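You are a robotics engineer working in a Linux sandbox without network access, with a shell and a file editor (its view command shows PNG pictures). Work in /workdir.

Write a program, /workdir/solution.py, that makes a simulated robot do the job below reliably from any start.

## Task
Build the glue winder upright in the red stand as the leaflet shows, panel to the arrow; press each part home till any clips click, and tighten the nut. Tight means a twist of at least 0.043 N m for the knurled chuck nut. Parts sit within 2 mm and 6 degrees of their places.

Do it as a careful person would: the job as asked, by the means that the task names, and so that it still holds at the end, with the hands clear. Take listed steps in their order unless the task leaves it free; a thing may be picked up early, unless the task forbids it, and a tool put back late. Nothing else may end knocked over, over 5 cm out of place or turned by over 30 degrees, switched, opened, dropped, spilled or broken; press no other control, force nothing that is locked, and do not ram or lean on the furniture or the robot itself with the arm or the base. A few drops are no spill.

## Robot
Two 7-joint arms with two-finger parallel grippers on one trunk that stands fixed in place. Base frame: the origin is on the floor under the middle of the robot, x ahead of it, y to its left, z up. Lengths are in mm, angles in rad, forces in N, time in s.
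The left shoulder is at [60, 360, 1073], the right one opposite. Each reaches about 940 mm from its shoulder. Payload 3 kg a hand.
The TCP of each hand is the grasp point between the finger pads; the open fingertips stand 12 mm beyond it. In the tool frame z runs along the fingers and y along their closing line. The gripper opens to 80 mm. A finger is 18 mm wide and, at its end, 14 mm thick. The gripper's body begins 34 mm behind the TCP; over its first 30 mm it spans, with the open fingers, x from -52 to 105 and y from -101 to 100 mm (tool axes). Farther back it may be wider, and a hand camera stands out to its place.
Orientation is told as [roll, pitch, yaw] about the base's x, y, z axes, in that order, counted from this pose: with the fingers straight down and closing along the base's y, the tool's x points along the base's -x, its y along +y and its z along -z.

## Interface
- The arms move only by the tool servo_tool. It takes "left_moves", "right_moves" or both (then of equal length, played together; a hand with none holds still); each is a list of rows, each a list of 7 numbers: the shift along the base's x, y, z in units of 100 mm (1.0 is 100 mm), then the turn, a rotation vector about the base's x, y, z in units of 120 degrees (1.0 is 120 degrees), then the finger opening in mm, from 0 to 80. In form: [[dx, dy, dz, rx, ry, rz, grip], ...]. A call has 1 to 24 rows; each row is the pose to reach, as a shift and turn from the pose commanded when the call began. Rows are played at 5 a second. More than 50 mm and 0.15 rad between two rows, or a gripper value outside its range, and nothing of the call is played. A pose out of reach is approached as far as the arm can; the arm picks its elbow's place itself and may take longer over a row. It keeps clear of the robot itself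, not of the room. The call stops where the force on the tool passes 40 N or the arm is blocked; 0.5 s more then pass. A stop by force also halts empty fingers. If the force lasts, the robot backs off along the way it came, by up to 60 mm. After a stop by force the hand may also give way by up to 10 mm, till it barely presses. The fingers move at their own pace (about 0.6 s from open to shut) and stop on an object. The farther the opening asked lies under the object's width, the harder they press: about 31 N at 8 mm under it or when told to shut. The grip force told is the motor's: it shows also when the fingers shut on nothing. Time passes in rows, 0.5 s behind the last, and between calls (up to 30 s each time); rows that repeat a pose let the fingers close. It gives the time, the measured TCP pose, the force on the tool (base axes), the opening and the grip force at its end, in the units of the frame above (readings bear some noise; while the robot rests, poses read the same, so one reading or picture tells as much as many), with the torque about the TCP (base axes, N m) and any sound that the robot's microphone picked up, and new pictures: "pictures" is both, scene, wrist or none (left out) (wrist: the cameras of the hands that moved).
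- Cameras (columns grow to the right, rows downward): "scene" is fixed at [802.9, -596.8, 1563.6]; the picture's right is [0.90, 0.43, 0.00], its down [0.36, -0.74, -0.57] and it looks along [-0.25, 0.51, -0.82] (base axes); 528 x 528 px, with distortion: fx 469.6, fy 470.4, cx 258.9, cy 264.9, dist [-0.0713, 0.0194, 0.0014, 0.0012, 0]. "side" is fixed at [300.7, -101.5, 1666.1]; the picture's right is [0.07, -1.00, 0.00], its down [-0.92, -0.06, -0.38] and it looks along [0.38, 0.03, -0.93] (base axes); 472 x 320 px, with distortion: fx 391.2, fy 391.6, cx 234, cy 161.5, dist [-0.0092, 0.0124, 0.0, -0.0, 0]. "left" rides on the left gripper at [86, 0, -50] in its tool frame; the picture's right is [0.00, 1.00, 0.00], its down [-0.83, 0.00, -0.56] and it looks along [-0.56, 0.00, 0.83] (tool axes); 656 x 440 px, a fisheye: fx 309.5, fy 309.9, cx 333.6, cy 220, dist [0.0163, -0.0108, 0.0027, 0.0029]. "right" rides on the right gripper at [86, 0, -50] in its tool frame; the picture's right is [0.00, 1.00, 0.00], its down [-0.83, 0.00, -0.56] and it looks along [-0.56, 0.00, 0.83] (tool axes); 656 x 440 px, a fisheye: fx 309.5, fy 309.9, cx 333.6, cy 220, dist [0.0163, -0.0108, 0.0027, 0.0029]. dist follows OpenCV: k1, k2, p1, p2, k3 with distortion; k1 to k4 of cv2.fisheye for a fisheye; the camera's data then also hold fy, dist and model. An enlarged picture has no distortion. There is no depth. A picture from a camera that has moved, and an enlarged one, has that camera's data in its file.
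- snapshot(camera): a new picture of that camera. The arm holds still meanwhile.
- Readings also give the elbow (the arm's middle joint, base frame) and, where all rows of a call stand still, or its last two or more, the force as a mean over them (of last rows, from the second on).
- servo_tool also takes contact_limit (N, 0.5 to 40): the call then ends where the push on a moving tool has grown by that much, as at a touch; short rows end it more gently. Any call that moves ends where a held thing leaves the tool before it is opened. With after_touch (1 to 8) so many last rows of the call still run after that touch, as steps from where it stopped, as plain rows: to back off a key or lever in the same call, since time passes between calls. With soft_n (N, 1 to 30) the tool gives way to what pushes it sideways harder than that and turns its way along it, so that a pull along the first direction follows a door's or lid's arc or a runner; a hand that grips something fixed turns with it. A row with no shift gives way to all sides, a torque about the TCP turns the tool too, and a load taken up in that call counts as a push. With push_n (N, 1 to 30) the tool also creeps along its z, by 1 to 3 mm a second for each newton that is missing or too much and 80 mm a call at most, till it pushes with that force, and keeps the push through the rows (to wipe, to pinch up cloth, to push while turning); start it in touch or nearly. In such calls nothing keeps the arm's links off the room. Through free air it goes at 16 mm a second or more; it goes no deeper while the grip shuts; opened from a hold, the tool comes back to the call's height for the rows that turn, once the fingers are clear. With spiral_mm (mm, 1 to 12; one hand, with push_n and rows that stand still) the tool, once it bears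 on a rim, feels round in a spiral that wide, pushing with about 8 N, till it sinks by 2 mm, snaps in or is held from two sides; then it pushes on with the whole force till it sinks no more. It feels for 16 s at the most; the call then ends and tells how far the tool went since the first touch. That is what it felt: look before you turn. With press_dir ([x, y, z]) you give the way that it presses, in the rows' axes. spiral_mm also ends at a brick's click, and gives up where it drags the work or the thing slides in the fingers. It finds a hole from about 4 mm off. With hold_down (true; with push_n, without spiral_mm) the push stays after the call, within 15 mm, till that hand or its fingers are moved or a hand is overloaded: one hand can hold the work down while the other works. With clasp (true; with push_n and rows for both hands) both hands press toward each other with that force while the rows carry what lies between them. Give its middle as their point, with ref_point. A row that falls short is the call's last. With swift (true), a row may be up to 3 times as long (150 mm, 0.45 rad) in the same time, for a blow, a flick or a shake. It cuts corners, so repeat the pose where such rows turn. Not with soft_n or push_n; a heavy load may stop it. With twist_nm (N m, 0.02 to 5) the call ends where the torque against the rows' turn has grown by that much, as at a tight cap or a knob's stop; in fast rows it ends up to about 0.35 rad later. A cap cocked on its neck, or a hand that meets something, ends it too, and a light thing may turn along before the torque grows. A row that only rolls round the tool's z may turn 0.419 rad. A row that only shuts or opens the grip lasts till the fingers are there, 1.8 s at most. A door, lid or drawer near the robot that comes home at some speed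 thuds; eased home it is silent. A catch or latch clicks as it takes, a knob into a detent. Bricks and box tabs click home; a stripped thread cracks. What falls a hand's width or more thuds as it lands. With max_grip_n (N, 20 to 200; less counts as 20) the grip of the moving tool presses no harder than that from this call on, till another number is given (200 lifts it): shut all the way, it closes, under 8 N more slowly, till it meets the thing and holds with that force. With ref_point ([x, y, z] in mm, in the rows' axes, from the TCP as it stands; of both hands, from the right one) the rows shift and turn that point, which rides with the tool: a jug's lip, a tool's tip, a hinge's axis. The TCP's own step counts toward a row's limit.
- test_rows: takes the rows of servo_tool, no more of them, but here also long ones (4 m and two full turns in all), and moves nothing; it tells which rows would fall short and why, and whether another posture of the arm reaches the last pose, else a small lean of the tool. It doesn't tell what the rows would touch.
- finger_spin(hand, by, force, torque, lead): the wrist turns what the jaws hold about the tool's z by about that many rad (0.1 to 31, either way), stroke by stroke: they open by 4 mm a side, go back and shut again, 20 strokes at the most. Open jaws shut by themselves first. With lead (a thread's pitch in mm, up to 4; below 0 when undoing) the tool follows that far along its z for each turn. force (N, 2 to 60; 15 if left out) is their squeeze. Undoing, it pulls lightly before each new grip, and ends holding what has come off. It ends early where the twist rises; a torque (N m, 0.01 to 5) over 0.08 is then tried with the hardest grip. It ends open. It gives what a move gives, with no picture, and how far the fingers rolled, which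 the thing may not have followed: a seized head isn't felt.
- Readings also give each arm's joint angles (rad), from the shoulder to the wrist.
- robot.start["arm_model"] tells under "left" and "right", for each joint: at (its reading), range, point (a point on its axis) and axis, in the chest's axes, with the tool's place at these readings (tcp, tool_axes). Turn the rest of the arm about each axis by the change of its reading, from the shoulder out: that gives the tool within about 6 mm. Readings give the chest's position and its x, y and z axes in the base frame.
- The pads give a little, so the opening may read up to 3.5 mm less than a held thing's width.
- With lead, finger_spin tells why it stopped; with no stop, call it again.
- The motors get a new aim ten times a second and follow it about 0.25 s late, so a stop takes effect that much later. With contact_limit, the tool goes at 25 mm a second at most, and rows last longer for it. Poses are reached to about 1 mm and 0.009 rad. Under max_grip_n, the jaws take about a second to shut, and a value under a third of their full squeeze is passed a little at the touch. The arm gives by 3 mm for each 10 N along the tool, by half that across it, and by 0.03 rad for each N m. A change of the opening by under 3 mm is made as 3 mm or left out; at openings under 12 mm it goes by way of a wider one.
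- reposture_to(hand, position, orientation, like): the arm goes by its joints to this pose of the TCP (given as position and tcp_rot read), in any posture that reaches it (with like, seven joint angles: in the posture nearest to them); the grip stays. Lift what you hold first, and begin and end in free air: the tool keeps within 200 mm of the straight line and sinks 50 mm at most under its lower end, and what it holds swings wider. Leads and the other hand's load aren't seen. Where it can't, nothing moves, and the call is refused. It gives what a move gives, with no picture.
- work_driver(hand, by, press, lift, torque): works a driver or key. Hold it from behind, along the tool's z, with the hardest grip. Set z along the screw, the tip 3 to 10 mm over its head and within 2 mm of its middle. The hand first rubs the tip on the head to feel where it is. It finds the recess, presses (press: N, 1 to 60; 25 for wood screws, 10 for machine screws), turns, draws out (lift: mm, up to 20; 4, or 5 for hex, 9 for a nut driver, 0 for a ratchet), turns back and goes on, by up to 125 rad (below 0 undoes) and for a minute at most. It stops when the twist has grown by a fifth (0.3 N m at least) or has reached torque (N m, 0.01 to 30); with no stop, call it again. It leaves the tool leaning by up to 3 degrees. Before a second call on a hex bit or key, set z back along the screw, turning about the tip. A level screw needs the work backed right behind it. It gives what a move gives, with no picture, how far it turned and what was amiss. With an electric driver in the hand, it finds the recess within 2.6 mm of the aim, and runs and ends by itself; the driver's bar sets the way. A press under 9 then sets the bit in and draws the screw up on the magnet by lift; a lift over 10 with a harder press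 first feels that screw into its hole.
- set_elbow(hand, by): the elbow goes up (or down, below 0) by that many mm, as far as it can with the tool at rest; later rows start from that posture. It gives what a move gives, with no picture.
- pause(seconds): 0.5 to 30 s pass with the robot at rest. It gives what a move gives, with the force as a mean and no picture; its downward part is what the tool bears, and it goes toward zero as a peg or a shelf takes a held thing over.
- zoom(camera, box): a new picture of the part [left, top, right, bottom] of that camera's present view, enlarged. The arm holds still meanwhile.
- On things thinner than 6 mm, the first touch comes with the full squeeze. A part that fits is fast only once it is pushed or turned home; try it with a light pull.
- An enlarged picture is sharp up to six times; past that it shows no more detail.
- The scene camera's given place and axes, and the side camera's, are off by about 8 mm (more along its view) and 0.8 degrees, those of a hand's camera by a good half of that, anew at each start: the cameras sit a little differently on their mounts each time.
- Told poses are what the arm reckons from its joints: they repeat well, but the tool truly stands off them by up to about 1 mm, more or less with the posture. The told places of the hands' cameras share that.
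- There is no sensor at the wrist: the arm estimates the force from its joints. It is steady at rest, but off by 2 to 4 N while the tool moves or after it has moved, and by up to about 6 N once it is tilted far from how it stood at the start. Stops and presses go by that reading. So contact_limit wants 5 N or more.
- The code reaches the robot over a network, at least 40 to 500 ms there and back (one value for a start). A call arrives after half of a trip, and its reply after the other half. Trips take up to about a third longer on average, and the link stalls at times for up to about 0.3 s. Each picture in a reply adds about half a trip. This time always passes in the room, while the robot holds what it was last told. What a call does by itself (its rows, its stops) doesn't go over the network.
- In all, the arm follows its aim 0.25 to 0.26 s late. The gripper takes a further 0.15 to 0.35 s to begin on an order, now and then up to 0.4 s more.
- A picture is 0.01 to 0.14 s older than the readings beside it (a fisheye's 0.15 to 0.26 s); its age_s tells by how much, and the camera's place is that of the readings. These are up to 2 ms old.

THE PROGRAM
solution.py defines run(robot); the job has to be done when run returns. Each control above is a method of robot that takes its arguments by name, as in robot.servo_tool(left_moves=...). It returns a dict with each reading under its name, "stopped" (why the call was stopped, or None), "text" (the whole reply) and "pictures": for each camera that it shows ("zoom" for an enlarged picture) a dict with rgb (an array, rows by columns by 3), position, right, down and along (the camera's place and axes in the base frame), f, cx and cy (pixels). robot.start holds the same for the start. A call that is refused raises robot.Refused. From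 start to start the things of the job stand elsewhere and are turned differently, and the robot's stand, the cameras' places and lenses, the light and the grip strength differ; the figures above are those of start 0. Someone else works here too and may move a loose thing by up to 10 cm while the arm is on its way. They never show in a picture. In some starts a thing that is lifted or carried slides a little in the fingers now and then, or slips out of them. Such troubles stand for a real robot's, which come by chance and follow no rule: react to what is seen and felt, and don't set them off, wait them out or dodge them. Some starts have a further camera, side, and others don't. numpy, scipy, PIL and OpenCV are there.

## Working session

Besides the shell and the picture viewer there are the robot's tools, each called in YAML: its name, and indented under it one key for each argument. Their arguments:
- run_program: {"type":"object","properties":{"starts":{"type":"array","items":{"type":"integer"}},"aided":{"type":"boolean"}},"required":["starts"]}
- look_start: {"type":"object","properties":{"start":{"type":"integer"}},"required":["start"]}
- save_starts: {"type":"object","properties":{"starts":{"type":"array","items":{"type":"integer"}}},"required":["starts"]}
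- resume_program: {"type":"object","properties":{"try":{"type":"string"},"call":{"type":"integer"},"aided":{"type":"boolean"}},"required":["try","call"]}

Start 0 reads:
t: 0.0
left_position: [526.1, 179.5, 981.1]
left_tcp_rot: [0.0, 0.0, 0.002]
left_contact_force: [0.0, 0.0, 0.0]
left_ft_torque: [0.0, 0.0, 0.0]
left_gripper_width: 80.2
left_finger_force: 0.1
left_joint angles: [0.291, -0.023, 0.079, 2.347, 0.002, 0.817, 0.37]
left_elbow: [130.1, 332.1, 1391.0]
right_position: [466.0, -272.2, 999.5]
right_tcp_rot: [0.0, 0.0, 0.002]
right_contact_force: [0.0, 0.0, 0.0]
right_ft_torque: [0.0, 0.0, 0.0]
right_gripper_width: 80.2
right_finger_force: 0.0
right_joint angles: [0.098, -0.302, 0.115, 2.595, 0.045, 0.846, 0.176]
right_elbow: [43.0, -352.0, 1399.0]
chest position: [-0.0, -0.1, 1072.9]
chest axes: [[1.0, 0.0004, 0.0], [-0.0004, 1.0, 0.0], [0.0, 0.0, 1.0]]
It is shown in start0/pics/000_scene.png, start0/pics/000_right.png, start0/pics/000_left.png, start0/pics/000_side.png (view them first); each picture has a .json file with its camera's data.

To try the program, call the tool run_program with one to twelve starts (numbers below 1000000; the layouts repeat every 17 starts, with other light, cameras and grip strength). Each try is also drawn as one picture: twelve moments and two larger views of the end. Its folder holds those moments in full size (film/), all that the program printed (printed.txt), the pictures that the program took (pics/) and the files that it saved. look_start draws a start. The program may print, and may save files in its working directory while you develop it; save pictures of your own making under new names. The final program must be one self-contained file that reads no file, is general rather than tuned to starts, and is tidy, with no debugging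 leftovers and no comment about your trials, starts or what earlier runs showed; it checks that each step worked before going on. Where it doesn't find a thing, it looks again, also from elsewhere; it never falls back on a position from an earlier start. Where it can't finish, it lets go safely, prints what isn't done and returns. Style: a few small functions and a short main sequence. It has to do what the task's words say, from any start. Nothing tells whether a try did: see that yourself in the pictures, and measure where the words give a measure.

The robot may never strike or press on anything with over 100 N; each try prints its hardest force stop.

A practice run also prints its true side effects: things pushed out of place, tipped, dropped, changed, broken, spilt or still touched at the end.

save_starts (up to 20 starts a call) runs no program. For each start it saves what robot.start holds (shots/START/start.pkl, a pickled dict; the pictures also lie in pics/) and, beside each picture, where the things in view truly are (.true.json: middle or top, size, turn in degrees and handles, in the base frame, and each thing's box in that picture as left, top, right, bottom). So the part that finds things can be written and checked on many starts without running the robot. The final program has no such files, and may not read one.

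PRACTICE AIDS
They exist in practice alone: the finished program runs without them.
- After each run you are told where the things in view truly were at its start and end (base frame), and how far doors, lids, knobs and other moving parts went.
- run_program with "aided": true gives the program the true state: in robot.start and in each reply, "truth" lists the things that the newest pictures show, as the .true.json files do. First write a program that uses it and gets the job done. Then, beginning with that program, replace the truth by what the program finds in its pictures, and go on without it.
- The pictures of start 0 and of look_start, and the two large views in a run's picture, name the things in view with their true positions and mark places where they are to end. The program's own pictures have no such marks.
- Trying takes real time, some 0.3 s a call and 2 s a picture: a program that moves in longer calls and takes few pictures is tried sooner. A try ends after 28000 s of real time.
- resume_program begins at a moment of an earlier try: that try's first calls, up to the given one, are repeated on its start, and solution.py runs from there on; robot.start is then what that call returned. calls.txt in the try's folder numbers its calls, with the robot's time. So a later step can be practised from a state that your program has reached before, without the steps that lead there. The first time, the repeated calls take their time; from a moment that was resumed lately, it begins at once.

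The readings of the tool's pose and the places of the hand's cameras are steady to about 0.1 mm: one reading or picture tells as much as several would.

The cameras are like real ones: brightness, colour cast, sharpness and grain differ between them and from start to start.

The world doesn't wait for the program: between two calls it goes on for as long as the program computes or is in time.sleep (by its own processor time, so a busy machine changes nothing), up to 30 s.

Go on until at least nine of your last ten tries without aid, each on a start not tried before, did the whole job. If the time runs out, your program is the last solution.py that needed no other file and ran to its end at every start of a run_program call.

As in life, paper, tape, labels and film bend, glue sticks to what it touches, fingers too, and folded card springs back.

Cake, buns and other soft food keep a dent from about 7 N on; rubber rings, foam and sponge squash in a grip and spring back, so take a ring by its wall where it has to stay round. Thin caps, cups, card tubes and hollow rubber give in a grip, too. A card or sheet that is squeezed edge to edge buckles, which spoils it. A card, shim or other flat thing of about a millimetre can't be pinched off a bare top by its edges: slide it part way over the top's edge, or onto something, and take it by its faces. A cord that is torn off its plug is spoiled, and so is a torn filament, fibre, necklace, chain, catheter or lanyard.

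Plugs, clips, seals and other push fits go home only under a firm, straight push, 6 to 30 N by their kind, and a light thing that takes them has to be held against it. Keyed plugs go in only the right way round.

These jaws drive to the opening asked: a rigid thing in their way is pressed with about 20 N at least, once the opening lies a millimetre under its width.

```bash
cd /workdir; ls -laR . | head -50; cat start0/pics/*.json; nproc; free -g; python3 -V; pip list 2>/dev/null
```

```text
.:
total 16
drwxr-xr-x  4 agent agent 4096 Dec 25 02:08 .
drwxr-xr-x 22 root  root  4096 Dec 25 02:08 ..
drwxr-xr-x  2 agent agent 4096 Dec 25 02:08 pics
drwxr-xr-x  3 agent agent 4096 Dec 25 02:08 start0

./pics:
total 8
drwxr-xr-x 2 agent agent 4096 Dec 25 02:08 .
drwxr-xr-x 4 agent agent 4096 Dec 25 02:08 ..

./start0:
total 12
drwxr-xr-x 3 agent agent 4096 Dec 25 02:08 .
drwxr-xr-x 4 agent agent 4096 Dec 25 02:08 ..
drwxr-xr-x 2 agent agent 4096 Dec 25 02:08 pics

./start0/pics:
total 1532
drwxr-xr-x 2 agent agent   4096 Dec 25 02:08 .
drwxr-xr-x 3 agent agent   4096 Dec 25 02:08 ..
-rw-r--r-- 1 agent agent    269 Jan  1  1970 000_left.json
-rw-r--r-- 1 agent agent 442559 Jan  1  1970 000_left.png
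-rw-r--r-- 1 agent agent    270 Jan  1  1970 000_right.json
-rw-r--r-- 1 agent agent 373682 Jan  1  1970 000_right.png
-rw-r--r-- 1 agent agent    272 Jan  1  1970 000_scene.json
-rw-r--r-- 1 agent agent 463944 Jan  1  1970 000_scene.png
-rw-r--r-- 1 agent agent    269 Jan  1  1970 000_side.json
-rw-r--r-- 1 agent agent 253745 Jan  1  1970 000_side.png
{"position": [440.2, 178.8, 1032.2], "right": [-0.0027, 1.0, 0.0012], "down": [0.8273, 0.0015, 0.5617], "along": [0.5617, 0.0024, -0.8273], "f": 309.5, "cx": 333.6, "cy": 220.0, "fy": 309.9, "dist": [0.0163, -0.0108, 0.0027, 0.0029], "model": "fisheye", "age_s": 0.182}{"position": [380.5, -271.9, 1049.6], "right": [-0.0027, 1.0, 0.0007], "down": [0.8275, 0.0019, 0.5615], "along": [0.5615, 0.0021, -0.8275], "f": 309.5, "cx": 333.6, "cy": 220.0, "fy": 309.9, "dist": [0.0163, -0.0108, 0.0027, 0.0029], "model": "fisheye", "age_s": 0.251}{"position": [802.9, -596.8, 1563.6], "right": [0.9006, 0.4346, 0.0], "down": [0.3583, -0.7425, -0.566], "along": [-0.246, 0.5098, -0.8244], "f": 469.6, "cx": 258.9, "cy": 264.9, "fy": 470.4, "dist": [-0.0713, 0.0194, 0.0014, 0.0012, 0], "model": "radial", "age_s": 0.038}{"position": [300.7, -101.5, 1666.1], "right": [0.0661, -0.9978, 0.0], "down": [-0.9233, -0.0611, -0.3791], "along": [0.3782, 0.025, -0.9254], "f": 391.2, "cx": 234.0, "cy": 161.5, "fy": 391.6, "dist": [-0.0092, 0.0124, 0.0, -0.0, 0], "model": "radial", "age_s": 0.032}2
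               total        used        free      shared  buff/cache   available
Mem:               3           0           3           0           0           3
Swap:              0           0           0
Python 3.13.15
```

View /workdir/start0/pics/000_scene.png

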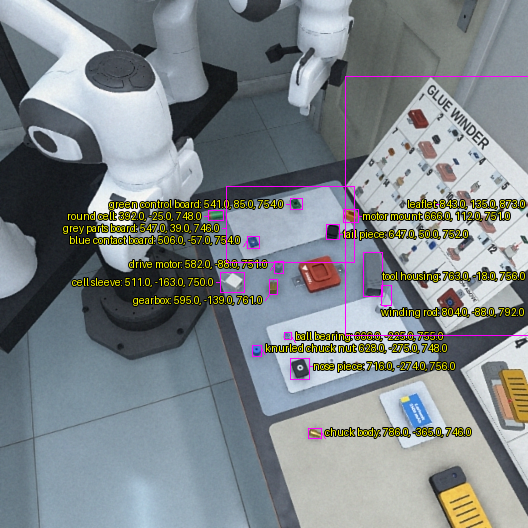

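View /workdir/start0/pics/000_right.png

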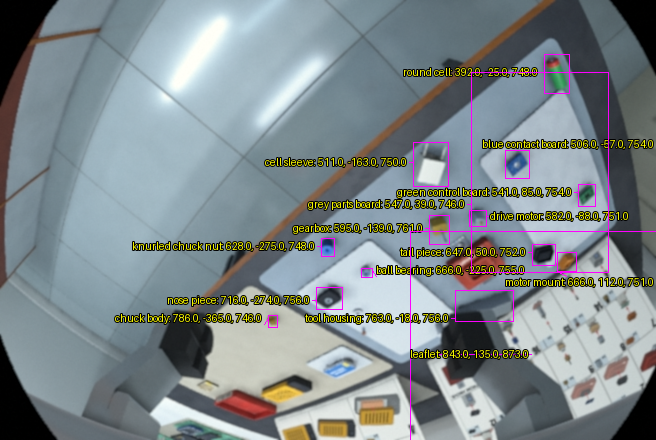

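View /workdir/start0/pics/000_left.png

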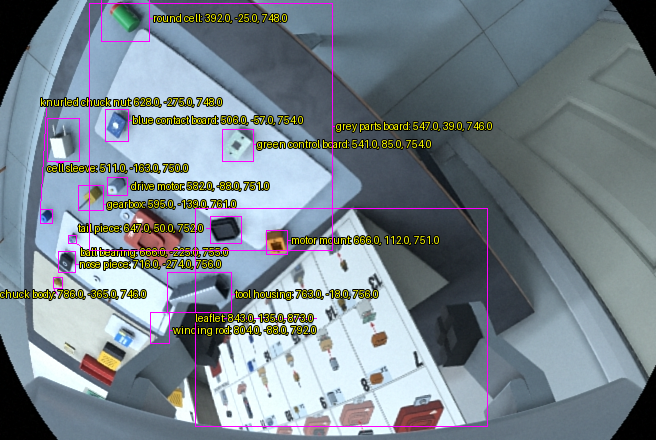

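View /workdir/start0/pics/000_side.png

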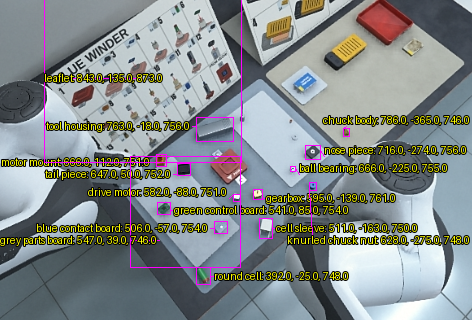

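save_starts:
  starts: [0,1,2,3,4,5,6,7,8,9,10,11,12,13,14,15,16]

```text
shots/0: start.pkl, pics/000_scene.true.json, pics/000_right.true.json, pics/000_left.true.json, pics/000_side.true.json
shots/1: start.pkl, pics/000_scene.true.json, pics/000_right.true.json, pics/000_left.true.json, pics/000_side.true.json
shots/2: start.pkl, pics/000_scene.true.json, pics/000_right.true.json, pics/000_left.true.json, pics/000_side.true.json
shots/3: start.pkl, pics/000_scene.true.json, pics/000_right.true.json, pics/000_left.true.json, pics/000_side.true.json
shots/4: start.pkl, pics/000_scene.true.json, pics/000_right.true.json, pics/000_left.true.json, pics/000_side.true.json
shots/5: start.pkl, pics/000_scene.true.json, pics/000_right.true.json, pics/000_left.true.json, pics/000_side.true.json
shots/6: start.pkl, pics/000_scene.true.json, pics/000_right.true.json, pics/000_left.true.json, pics/000_side.true.json
shots/7: start.pkl, pics/000_scene.true.json, pics/000_right.true.json, pics/000_left.true.json, pics/000_side.true.json
shots/8: start.pkl, pics/000_scene.true.json, pics/000_right.true.json, pics/000_left.true.json, pics/000_side.true.json
shots/9: start.pkl, pics/000_scene.true.json, pics/000_right.true.json, pics/000_left.true.json, pics/000_side.true.json
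shots/10: start.pkl, pics/000_scene.true.json, pics/000_right.true.json, pics/000_left.true.json, pics/000_side.true.json
shots/11: start.pkl, pics/000_scene.true.json, pics/000_right.true.json, pics/000_left.true.json, pics/000_side.true.json
shots/12: start.pkl, pics/000_scene.true.json, pics/000_right.true.json, pics/000_left.true.json, pics/000_side.true.json
shots/13: start.pkl, pics/000_scene.true.json, pics/000_right.true.json, pics/000_left.true.json, pics/000_side.true.json
shots/14: start.pkl, pics/000_scene.true.json, pics/000_right.true.json, pics/000_left.true.json, pics/000_side.true.json
shots/15: start.pkl, pics/000_scene.true.json, pics/000_right.true.json, pics/000_left.true.json, pics/000_side.true.json
shots/16: start.pkl, pics/000_scene.true.json, pics/000_right.true.json, pics/000_left.true.json, pics/000_side.true.json
```

look_start:
  start: 1

```text
t: 0.0
left_position: [593.1, 164.4, 1081.6]
left_tcp_rot: [0.0, 0.0, 0.002]
left_contact_force: [0.0, 0.0, 0.0]
left_ft_torque: [0.0, 0.0, 0.0]
left_gripper_width: 80.1
left_finger_force: 0.0
left_joint angles: [0.23, 0.052, 0.124, 1.976, -0.007, 1.112, 0.358]
left_elbow: [153.0, 327.9, 1383.8]
right_position: [556.5, -269.5, 1029.5]
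right_tcp_rot: [0.0, 0.0, 0.0]
right_contact_force: [0.0, 0.0, 0.0]
right_ft_torque: [0.0, 0.0, 0.0]
right_gripper_width: 80.1
right_finger_force: 0.0
right_joint angles: [0.101, -0.08, 0.079, 2.278, 0.007, 0.944, 0.175]
right_elbow: [116.1, -347.9, 1395.1]
chest position: [-0.0, -0.1, 1073.1]
chest axes: [[1.0, 0.0004, 0.0], [-0.0004, 1.0, 0.0], [0.0, 0.0, 1.0]]
pictures: runs/002_start1/pics/000_scene.png, runs/002_start1/pics/000_right.png, runs/002_start1/pics/000_left.png, runs/002_start1/pics/000_side.png
```

View /workdir/runs/002_start1/pics/000_scene.png

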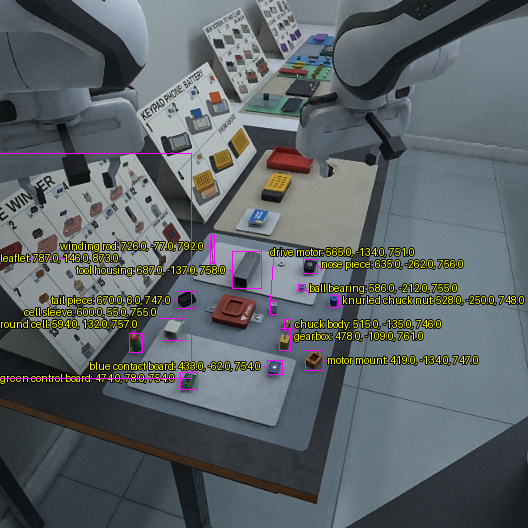

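View /workdir/shots/0/pics/000_scene.png

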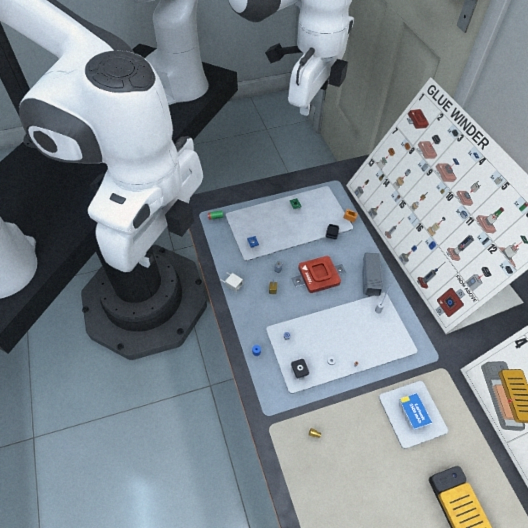

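```bash
cd /workdir; python3 -c "
import json
for s in [0,1]:
  seen={}
  for c in ['scene','side','left','right']:
    d=json.load(open(f'shots/{s}/pics/000_{c}.true.json'))
    for t in d['things']: seen.setdefault(t['name'],t)
  for t in seen.values(): print(t)
  print()
"
```

```text
{'name': 'tail piece', 'centre': [647.0, 50.0, 752.0], 'size': [32.0, 26.0, 14.0], 'yaw': -79.0, 'tilt': 0, 'foot_top_z': [745.0, 759.0], 'box': [326, 224, 339, 239]}
{'name': 'blue contact board', 'centre': [506.0, -57.0, 754.0], 'size': [25.0, 19.0, 3.0], 'yaw': -43.0, 'tilt': 0, 'foot_top_z': [753.0, 756.0], 'box': [247, 236, 259, 248]}
{'name': 'round cell', 'centre': [392.0, -25.0, 748.0], 'size': [16.0, 16.0, 34.0], 'yaw': -52.0, 'tilt': 90, 'foot_top_z': [738.0, 758.0], 'box': [208, 210, 223, 220]}
{'name': 'green control board', 'centre': [541.0, 85.0, 754.0], 'size': [27.0, 19.0, 3.0], 'yaw': -43.0, 'tilt': 0, 'foot_top_z': [753.0, 756.0], 'box': [290, 198, 302, 209]}
{'name': 'drive motor', 'centre': [582.0, -88.0, 751.0], 'size': [15.0, 12.0, 23.0], 'yaw': -93.0, 'tilt': 0, 'foot_top_z': [740.0, 763.0], 'box': [274, 261, 283, 273]}
{'name': 'gearbox', 'centre': [595.0, -139.0, 761.0], 'size': [19.0, 15.0, 43.0], 'yaw': -68.0, 'tilt': 0, 'foot_top_z': [740.0, 783.0], 'box': [269, 279, 277, 294]}
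{'name': 'ball bearing', 'centre': [666.0, -225.0, 755.0], 'size': [13.0, 13.0, 5.0], 'yaw': -45.0, 'tilt': 0, 'foot_top_z': [753.0, 758.0], 'box': [284, 332, 291, 339]}
{'name': 'winding rod', 'centre': [804.0, -88.0, 792.0], 'size': [2.0, 2.0, 94.0], 'yaw': -45.0, 'tilt': 1, 'foot_top_z': [745.0, 839.0], 'box': [381, 285, 391, 305]}
{'name': 'cell sleeve', 'centre': [511.0, -163.0, 750.0], 'size': [25.0, 19.0, 42.0], 'yaw': -99.0, 'tilt': 90, 'foot_top_z': [740.0, 759.0], 'box': [220, 272, 244, 292]}
{'name': 'motor mount', 'centre': [666.0, 112.0, 751.0], 'size': [27.0, 19.0, 14.0], 'yaw': 6.0, 'tilt': 15, 'foot_top_z': [740.0, 762.0], 'box': [343, 209, 358, 222]}
{'name': 'tool housing', 'centre': [763.0, -18.0, 756.0], 'size': [32.0, 26.0, 90.0], 'yaw': -158.0, 'tilt': 93, 'foot_top_z': [740.0, 771.0], 'box': [363, 252, 382, 296]}
{'name': 'nose piece', 'centre': [716.0, -274.0, 756.0], 'size': [32.0, 26.0, 11.0], 'yaw': -45.0, 'tilt': 0, 'foot_top_z': [750.0, 761.0], 'box': [290, 358, 309, 379]}
{'name': 'chuck body', 'centre': [786.0, -365.0, 746.0], 'size': [13.0, 13.0, 19.0], 'yaw': 10.0, 'tilt': 102, 'foot_top_z': [738.0, 755.0], 'box': [308, 428, 321, 438]}
{'name': 'knurled chuck nut', 'centre': [628.0, -275.0, 748.0], 'size': [16.0, 16.0, 16.0], 'yaw': -78.0, 'tilt': 0, 'foot_top_z': [740.0, 756.0], 'box': [252, 345, 261, 356]}
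{'name': 'grey parts board', 'centre': [547.0, 39.0, 746.0], 'size': [140.0, 260.0, 13.0], 'yaw': -43.0, 'tilt': 0, 'foot_top_z': [740.0, 753.0], 'box': [226, 186, 354, 262]}
{'name': 'leaflet', 'centre': [843.0, 135.0, 873.0], 'size': [420.0, 193.0, 265.0], 'yaw': -41.0, 'tilt': 0, 'foot_top_z': [740.0, 1005.0], 'box': [345, 76, 533, 335]}

{'name': 'tail piece', 'centre': [670.0, 6.0, 747.0], 'size': [32.0, 26.0, 14.0], 'yaw': 102.0, 'tilt': 0, 'foot_top_z': [740.0, 754.0], 'box': [177, 291, 197, 308]}
{'name': 'blue contact board', 'centre': [433.0, -62.0, 754.0], 'size': [25.0, 19.0, 3.0], 'yaw': -45.0, 'tilt': 0, 'foot_top_z': [753.0, 756.0], 'box': [267, 360, 282, 374]}
{'name': 'round cell', 'centre': [594.0, 132.0, 757.0], 'size': [16.0, 16.0, 34.0], 'yaw': 142.0, 'tilt': 0, 'foot_top_z': [740.0, 774.0], 'box': [129, 333, 142, 352]}
{'name': 'green control board', 'centre': [474.0, 78.0, 754.0], 'size': [27.0, 19.0, 3.0], 'yaw': -45.0, 'tilt': 0, 'foot_top_z': [753.0, 756.0], 'box': [180, 372, 197, 389]}
{'name': 'drive motor', 'centre': [565.0, -134.0, 751.0], 'size': [15.0, 12.0, 23.0], 'yaw': -22.0, 'tilt': 0, 'foot_top_z': [740.0, 763.0], 'box': [270, 301, 277, 314]}
{'name': 'gearbox', 'centre': [478.0, -109.0, 761.0], 'size': [19.0, 15.0, 43.0], 'yaw': -44.0, 'tilt': 0, 'foot_top_z': [740.0, 783.0], 'box': [279, 328, 290, 350]}
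{'name': 'ball bearing', 'centre': [586.0, -212.0, 755.0], 'size': [13.0, 13.0, 5.0], 'yaw': -46.0, 'tilt': 0, 'foot_top_z': [753.0, 758.0], 'box': [298, 284, 305, 290]}
{'name': 'collet', 'centre': [491.0, -149.0, 746.0], 'size': [6.0, 6.0, 13.0], 'yaw': -90.0, 'tilt': 0, 'foot_top_z': [740.0, 753.0]}
{'name': 'winding rod', 'centre': [726.0, -77.0, 792.0], 'size': [2.0, 2.0, 94.0], 'yaw': -46.0, 'tilt': 1, 'foot_top_z': [745.0, 839.0], 'box': [210, 235, 214, 263]}
{'name': 'cell sleeve', 'centre': [600.0, 55.0, 755.0], 'size': [25.0, 19.0, 42.0], 'yaw': 46.0, 'tilt': 90, 'foot_top_z': [745.0, 764.0], 'box': [163, 318, 185, 340]}
{'name': 'motor mount', 'centre': [419.0, -134.0, 747.0], 'size': [27.0, 19.0, 14.0], 'yaw': 114.0, 'tilt': 0, 'foot_top_z': [740.0, 754.0], 'box': [305, 350, 323, 370]}
{'name': 'tool housing', 'centre': [687.0, -137.0, 758.0], 'size': [32.0, 26.0, 90.0], 'yaw': -136.0, 'tilt': 90, 'foot_top_z': [745.0, 771.0], 'box': [232, 251, 261, 288]}
{'name': 'nose piece', 'centre': [635.0, -262.0, 756.0], 'size': [32.0, 26.0, 11.0], 'yaw': -46.0, 'tilt': 0, 'foot_top_z': [750.0, 761.0], 'box': [303, 259, 317, 273]}
{'name': 'chuck body', 'centre': [515.0, -135.0, 746.0], 'size': [13.0, 13.0, 19.0], 'yaw': -129.0, 'tilt': 91, 'foot_top_z': [738.0, 754.0], 'box': [284, 319, 291, 330]}
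{'name': 'knurled chuck nut', 'centre': [528.0, -250.0, 748.0], 'size': [16.0, 16.0, 16.0], 'yaw': -159.0, 'tilt': 0, 'foot_top_z': [740.0, 756.0], 'box': [329, 295, 338, 307]}
{'name': 'leaflet', 'centre': [787.0, 146.0, 873.0], 'size': [420.0, 193.0, 265.0], 'yaw': -48.0, 'tilt': 0, 'foot_top_z': [740.0, 1005.0], 'box': [-14, 153, 191, 378]}
```

```bash
cd /workdir; cat > summ.py <<'E'
import json,glob,sys
from collections import defaultdict
T=defaultdict(dict)
for s in range(17):
  for c in ['scene','side','left','right']:
    try: d=json.load(open(f'shots/{s}/pics/000_{c}.true.json'))
    except: continue
    for t in d['things']: T[t['name']].setdefault(s,t)
for n,v in T.items():
  print(n, list(v.values())[0]['size'])
  for s,t in v.items(): print('   ',s,t['centre'],t['yaw'],t['tilt'],t['foot_top_z'], {k:x for k,x in t.items() if k not in('name','centre','size','yaw','tilt','foot_top_z','box')} or '')
E
python3 summ.py | sed 's/\.0//g'
```

```text
tail piece [32, 26, 14]
    0 [647, 50, 752] -79 0 [745, 759] 
    1 [670, 6, 747] 102 0 [740, 754] 
    2 [637, -8, 749] -12 8 [740, 758] 
    3 [623, 192, 747] 74 0 [740, 754] 
    4 [394, 8, 747] 162 0 [740, 754] 
    5 [487, 325, 747] -68 0 [740, 754] 
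    6 [722, 161, 747] -152 0 [740, 754] 
    7 [578, 209, 747] -107 0 [740, 754] 
    8 [385, 26, 752] -16 0 [745, 759] 
    9 [534, 313, 747] -28 0 [740, 754] 
    10 [509, -210, 747] 49 0 [740, 754] 
    11 [457, 168, 752] 136 0 [745, 759] 
    12 [482, 87, 747] 155 0 [740, 754] 
    13 [515, 85, 752] -93 0 [745, 759] 
    14 [643, -163, 752] -167 0 [745, 759] 
    15 [547, -281, 747] -174 0 [740, 754] 
    16 [457, -382, 747] 154 0 [740, 754] 
blue contact board [25, 19, 3]
    0 [506, -57, 754] -43 0 [753, 756] 
    1 [433, -62, 754] -45 0 [753, 756] 
    2 [410, -75, 754] -46 0 [753, 756] 
    3 [433, 9, 754] -45 0 [753, 756] 
    4 [503, 9, 754] -45 0 [753, 756] 
    5 [468, 115, 754] -45 0 [753, 756] 
    6 [503, 79, 754] -45 0 [753, 756] 
    7 [531, -56, 754] -43 0 [753, 756] 
    8 [433, -62, 754] -45 0 [753, 756] 
    9 [480, 46, 754] -42 0 [753, 756] 
    10 [472, -131, 754] -44 0 [753, 756] 
    11 [468, 44, 754] -45 0 [753, 756] 
    12 [569, 103, 754] -82 0 [753, 756] 
    13 [491, 19, 754] -42 0 [753, 756] 
    14 [462, -200, 754] -90 0 [753, 756] 
    15 [433, -79, 754] -53 0 [753, 756] 
    16 [462, -250, 754] -90 0 [753, 756] 
round cell [16, 16, 34]
    0 [392, -25, 748] -52 90 [738, 758] 
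    1 [594, 132, 757] 142 0 [740, 774] 
    2 [348, 51, 757] -119 0 [740, 774] 
    3 [594, -247, 757] 26 0 [740, 774] 
    4 [539, -87, 757] 138 0 [740, 774] 
    5 [704, 197, 757] -123 0 [740, 774] 
    6 [446, 236, 757] -7 0 [740, 774] 
    7 [694, -116, 757] -150 0 [740, 774] 
    8 [668, 23, 757] 84 0 [740, 774] 
    9 [574, 56, 757] 145 0 [740, 774] 
    10 [574, -225, 757] 92 0 [740, 774] 
    11 [533, -134, 757] 113 0 [740, 774] 
    12 [459, -142, 757] 22 0 [740, 774] 
    13 [515, -88, 757] 63 0 [740, 774] 
    14 [386, -332, 757] 103 0 [740, 774] 
    15 [691, -20, 757] 144 0 [740, 774] 
    16 [545, -321, 757] -130 0 [740, 774] 
green control board [27, 19, 3]
    0 [541, 85, 754] -43 0 [753, 756] 
    1 [474, 78, 754] -45 0 [753, 756] 
    2 [453, 65, 754] -46 0 [753, 756] 
    3 [474, 149, 754] -45 0 [753, 756] 
    4 [544, 149, 754] -45 0 [753, 756] 
    5 [509, 255, 754] -45 0 [753, 756] 
    6 [544, 219, 754] -45 0 [753, 756] 
    7 [566, 85, 754] -43 0 [753, 756] 
    8 [474, 78, 754] -45 0 [753, 756] 
    9 [514, 188, 754] -42 0 [753, 756] 
    10 [510, 10, 754] -44 0 [753, 756] 
    11 [509, 184, 754] -45 0 [753, 756] 
    12 [686, 190, 754] -82 0 [753, 756] 
    13 [525, 161, 754] -42 0 [753, 756] 
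    14 [590, -130, 754] -90 0 [753, 756] 
    15 [494, 54, 754] -53 0 [753, 756] 
    16 [590, -180, 754] -90 0 [753, 756] 
drive motor [15, 12, 23]
    0 [582, -88, 751] -93 0 [740, 763] 
    1 [565, -134, 751] -22 0 [740, 763] 
    2 [444, -184, 751] 72 0 [740, 763] 
    3 [455, 205, 751] 24 0 [740, 763] 
    4 [592, 10, 751] -135 0 [740, 763] 
    5 [533, 164, 756] -162 0 [745, 768] 
    6 [624, 217, 756] -62 0 [745, 768] 
    7 [580, -100, 751] 146 0 [740, 763] 
    8 [524, 86, 756] 90 0 [745, 768] 
    9 [540, -32, 751] 21 0 [740, 763] 
    10 [688, 30, 751] -14 0 [740, 763] 
    11 [367, 55, 751] -52 0 [740, 763] 
    12 [485, 209, 751] -93 0 [740, 763] 
    13 [585, 17, 751] 56 0 [740, 763] 
    14 [471, -336, 751] 119 0 [740, 763] 
    15 [561, 32, 756] -110 0 [745, 768] 
    16 [658, -207, 756] -105 0 [745, 768] 
gearbox [19, 15, 43]
    0 [595, -139, 761] -68 0 [740, 783] 
    1 [478, -109, 761] -44 0 [740, 783] 
    2 [557, -29, 761] -1 0 [740, 783] 
    3 [357, 136, 761] -142 0 [740, 783] 
    4 [711, 92, 761] -143 0 [740, 783] 
    5 [717, 154, 761] -4 0 [740, 783] 
    6 [597, -92, 761] 177 0 [740, 783] 
    7 [485, -6, 766] 29 0 [745, 788] 
    8 [630, -106, 761] -37 0 [740, 783] 
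    9 [725, 149, 761] -2 0 [740, 783] 
    10 [420, 19, 761] 6 0 [740, 783] 
    11 [542, 264, 766] 119 0 [745, 788] 
    12 [762, 222, 766] 165 0 [745, 788] 
    13 [425, -15, 761] 36 0 [740, 783] 
    14 [602, -265, 761] -117 0 [740, 783] 
    15 [483, -66, 766] 141 0 [745, 788] 
    16 [444, -325, 761] 117 0 [740, 783] 
ball bearing [13, 13, 5]
    0 [666, -225, 755] -45 0 [753, 758] 
    1 [586, -212, 755] -46 0 [753, 758] 
    2 [595, -225, 755] -45 0 [753, 758] 
    3 [595, -154, 755] -45 0 [753, 758] 
    4 [664, -167, 755] -46 0 [753, 758] 
    5 [631, -48, 755] -45 0 [753, 758] 
    6 [705, -76, 755] -47 0 [753, 758] 
    7 [677, -257, 755] -42 0 [753, 758] 
    8 [619, -230, 755] -42 0 [753, 758] 
    9 [580, -147, 755] -45 0 [753, 758] 
    10 [658, -269, 755] -43 0 [753, 758] 
    11 [609, -104, 755] -47 0 [753, 758] 
    12 [560, -127, 755] -94 0 [753, 758] 
    13 [666, -154, 755] -45 0 [753, 758] 
    14 [471, -427, 755] -90 0 [753, 758] 
    15 [649, -279, 755] -38 0 [753, 758] 
    16 [478, -499, 755] -89 0 [753, 758] 
winding rod [2, 2, 94]
    0 [804, -88, 792] -45 1 [745, 839] 
    1 [726, -77, 792] -46 1 [745, 839] 
    2 [733, -88, 792] -45 1 [745, 839] 
    3 [733, -17, 792] -45 1 [745, 839] 
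    4 [804, -33, 792] -46 1 [745, 839] 
    5 [768, 89, 792] -45 1 [745, 839] 
    6 [848, 55, 792] -47 1 [745, 839] 
    7 [807, -114, 792] -42 1 [745, 839] 
    8 [749, -87, 792] -42 1 [745, 839] 
    9 [718, -11, 792] -45 1 [745, 839] 
    10 [790, -127, 792] -43 1 [745, 839] 
    11 [750, 29, 792] -47 1 [745, 839] 
    12 [753, -143, 792] -94 1 [745, 839] 
    13 [804, -17, 792] -45 1 [745, 839] 
    14 [665, -428, 792] -90 1 [745, 839] 
    15 [770, -128, 792] -38 1 [745, 839] 
    16 [672, -497, 792] -89 1 [745, 839] 
cell sleeve [25, 19, 42]
    0 [511, -163, 750] -99 90 [740, 759] 
    1 [600, 55, 755] 46 90 [745, 764] 
    2 [524, -132, 750] -30 90 [740, 759] 
    3 [513, 4, 750] -36 90 [740, 759] 
    4 [507, 211, 750] 73 90 [740, 759] 
    5 [521, -50, 750] 147 90 [740, 759] 
    6 [602, 18, 750] 44 90 [740, 759] 
    7 [643, -57, 752] 24 85 [740, 764] 
    8 [558, 152, 752] 66 94 [739, 766] 
    9 [482, -68, 750] -16 90 [740, 759] 
    10 [514, 150, 750] 176 90 [740, 759] 
    11 [688, 118, 750] 148 90 [740, 759] 
    12 [485, 12, 750] 67 90 [740, 759] 
    13 [705, 124, 750] 60 90 [740, 759] 
    14 [697, -37, 750] 147 90 [740, 759] 
    15 [502, -185, 750] -61 90 [740, 759] 
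    16 [549, -109, 750] -36 90 [740, 759] 
motor mount [27, 19, 14]
    0 [666, 112, 751] 6 15 [740, 762] 
    1 [419, -134, 747] 114 0 [740, 754] 
    2 [550, 93, 752] 77 0 [745, 759] 
    3 [394, -71, 747] -41 0 [740, 754] 
    4 [690, 207, 747] -162 0 [740, 754] 
    5 [536, 77, 747] -146 0 [740, 754] 
    6 [359, 138, 747] 100 0 [740, 754] 
    7 [409, 45, 747] 126 0 [740, 754] 
    8 [354, 84, 747] -13 0 [740, 754] 
    9 [569, 226, 752] 170 0 [745, 759] 
    10 [601, -35, 752] -33 0 [745, 759] 
    11 [486, 0, 750] -20 12 [740, 761] 
    12 [558, 20, 747] -148 0 [740, 754] 
    13 [600, 233, 751] 35 17 [740, 762] 
    14 [530, -271, 747] -114 0 [740, 754] 
    15 [618, -170, 747] 93 0 [740, 754] 
    16 [643, -152, 752] 39 0 [745, 759] 
tool housing [32, 26, 90]
    0 [763, -18, 756] -158 93 [740, 771] 
    1 [687, -137, 758] -136 90 [745, 771] 
    2 [827, -85, 753] 39 90 [740, 766] 
    3 [508, -63, 753] -56 90 [740, 766] 
    4 [830, -217, 753] -51 90 [740, 766] 
    5 [626, 39, 757] 47 88 [743, 771] 
    6 [664, -172, 753] -132 90 [740, 766] 
    7 [809, 29, 753] 118 90 [740, 766] 
    8 [598, 4, 757] 69 91 [743, 771] 
    9 [644, 132, 756] 55 94 [740, 772] 
    10 [761, -79, 757] -95 94 [740, 773] 
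    11 [605, -47, 757] 164 93 [740, 774] 
    12 [665, -212, 758] 145 90 [745, 771] 
    13 [621, -207, 753] -149 90 [740, 766] 
    14 [687, -391, 758] -180 96 [740, 776] 
    15 [652, -400, 753] -127 90 [740, 766] 
    16 [640, -515, 758] -3 90 [745, 771] 
nose piece [32, 26, 11]
    0 [716, -274, 756] -45 0 [750, 761] 
    1 [635, -262, 756] -46 0 [750, 761] 
    2 [645, -274, 756] -45 0 [750, 761] 
    3 [645, -203, 756] -45 0 [750, 761] 
    4 [712, -217, 756] -46 0 [750, 761] 
    5 [680, -98, 756] -45 0 [750, 761] 
    6 [752, -128, 756] -47 0 [750, 761] 
    7 [729, -304, 756] -42 0 [750, 761] 
    8 [671, -277, 756] -42 0 [750, 761] 
    9 [629, -197, 756] -45 0 [750, 761] 
    10 [710, -316, 756] -43 0 [750, 761] 
    11 [657, -155, 756] -47 0 [750, 761] 
    12 [554, -197, 756] -94 0 [750, 761] 
    13 [716, -203, 756] -45 0 [750, 761] 
    14 [471, -497, 756] -90 0 [750, 761] 
    15 [703, -323, 756] -38 0 [750, 761] 
    16 [479, -569, 756] -89 0 [750, 761] 
chuck body [13, 13, 19]
    0 [786, -365, 746] 10 102 [738, 755] 
    1 [515, -135, 746] -129 91 [738, 754] 
    2 [518, -258, 746] -143 94 [737, 755] 
    3 [479, -157, 746] 120 90 [738, 754] 
    4 [551, -123, 746] 98 90 [738, 754] 
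    5 [383, 232, 746] -24 101 [736, 756] 
    6 [539, -36, 746] -138 90 [738, 754] 
    7 [737, 105, 746] -164 90 [738, 754] 
    8 [343, -80, 746] -140 94 [737, 755] 
    9 [422, 10, 746] -119 90 [738, 754] 
    10 [611, -250, 746] 89 90 [738, 754] 
    11 [723, 155, 746] -3 94 [737, 755] 
    12 [722, -154, 751] -24 102 [743, 760] 
    13 [614, -71, 746] 96 90 [738, 754] 
    14 [581, -385, 748] 50 116 [736, 760] 
    15 [566, -224, 746] 157 90 [738, 754] 
    16 [444, -583, 748] -135 76 [738, 759] 
knurled chuck nut [16, 16, 16]
    0 [628, -275, 748] -78 0 [740, 756] 
    1 [528, -250, 748] -159 0 [740, 756] 
    2 [457, -136, 748] 91 0 [740, 756] 
    3 [876, -23, 748] 10 0 [740, 756] 
    4 [599, -51, 748] 11 0 [740, 756] 
    5 [786, 195, 748] -41 0 [740, 756] 
    6 [660, -18, 748] 172 0 [740, 756] 
    7 [578, -181, 748] -155 0 [740, 756] 
    8 [505, -145, 748] 85 0 [740, 756] 
    9 [549, -73, 748] -180 0 [740, 756] 
    10 [627, -333, 748] 73 0 [740, 756] 
    11 [866, 10, 748] -97 0 [740, 756] 
    12 [625, -61, 748] -69 0 [740, 756] 
    13 [729, 81, 748] -45 0 [740, 756] 
    14 [679, -304, 748] -45 0 [740, 756] 
    15 [697, -125, 748] -41 0 [740, 756] 
    16 [399, -516, 748] 8 0 [740, 756] 
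grey parts board [140, 260, 13]
    0 [547, 39, 746] -43 0 [740, 753] 
    2 [456, 19, 746] -46 0 [740, 753] 
    5 [513, 209, 746] -45 0 [740, 753] 
    6 [548, 173, 746] -45 0 [740, 753] 
    7 [768, -208, 754] -42 0 [740, 769] 
    8 [711, -181, 754] -42 0 [740, 769] 
    9 [520, 142, 746] -42 0 [740, 753] 
    10 [515, -36, 746] -44 0 [740, 753] 
    11 [513, 138, 746] -45 0 [740, 753] 
    12 [655, -170, 754] -94 0 [740, 769] 
    13 [760, -109, 754] -45 0 [740, 769] 
    14 [560, -165, 746] -90 0 [740, 753] 
    15 [491, 8, 746] -53 0 [740, 753] 
    16 [560, -215, 746] -90 0 [740, 753] 
leaflet [420, 193, 265]
    0 [843, 135, 873] -41 0 [740, 1005] 
    1 [787, 146, 873] -48 0 [740, 1005] 
    3 [790, 236, 873] -49 0 [740, 1005] 
    4 [867, 215, 873] -44 0 [740, 1005] 
    13 [861, 223, 873] -51 0 [740, 1005] 
collet [6, 6, 13]
    1 [491, -149, 746] -90 0 [740, 753] 
    2 [580, -122, 746] 132 0 [740, 753] 
    3 [360, -42, 746] 24 0 [740, 753] 
    4 [797, -77, 751] 147 0 [745, 758] 
    5 [749, -148, 746] -143 0 [740, 753] 
    6 [761, -71, 751] -3 0 [745, 758] 
    7 [845, -186, 751] -1 0 [745, 758] 
    8 [505, -241, 746] 70 0 [740, 753] 
    9 [767, -239, 746] -70 0 [740, 753] 
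    10 [686, -41, 746] -83 0 [740, 753] 
    11 [554, -17, 746] 160 0 [740, 753] 
    14 [598, -551, 746] 74 0 [740, 753] 
    16 [509, -418, 746] -125 0 [740, 753] 
new battery [56, 36, 6]
    12 [725, -335, 756] -90 0 [753, 759] 
```

```bash
cd /workdir; python3 -c "
from PIL import Image
ims=[Image.open(f'shots/{s}/pics/000_scene.png') for s in range(17)]
print([i.size for i in ims])
for k in range(2):
  W=Image.new('RGB',(528*3,528*3))
  for j,i in enumerate(ims[k*9:k*9+9]): W.paste(i,((j%3)*528,(j//3)*528))
  W.save(f'pics/scenes{k}.png')
"
```

```text
[(528, 528), (528, 528), (528, 528), (528, 528), (528, 528), (528, 528), (528, 528), (528, 528), (528, 528), (528, 528), (528, 528), (528, 528), (528, 528), (528, 528), (528, 528), (528, 528), (528, 528)]
```

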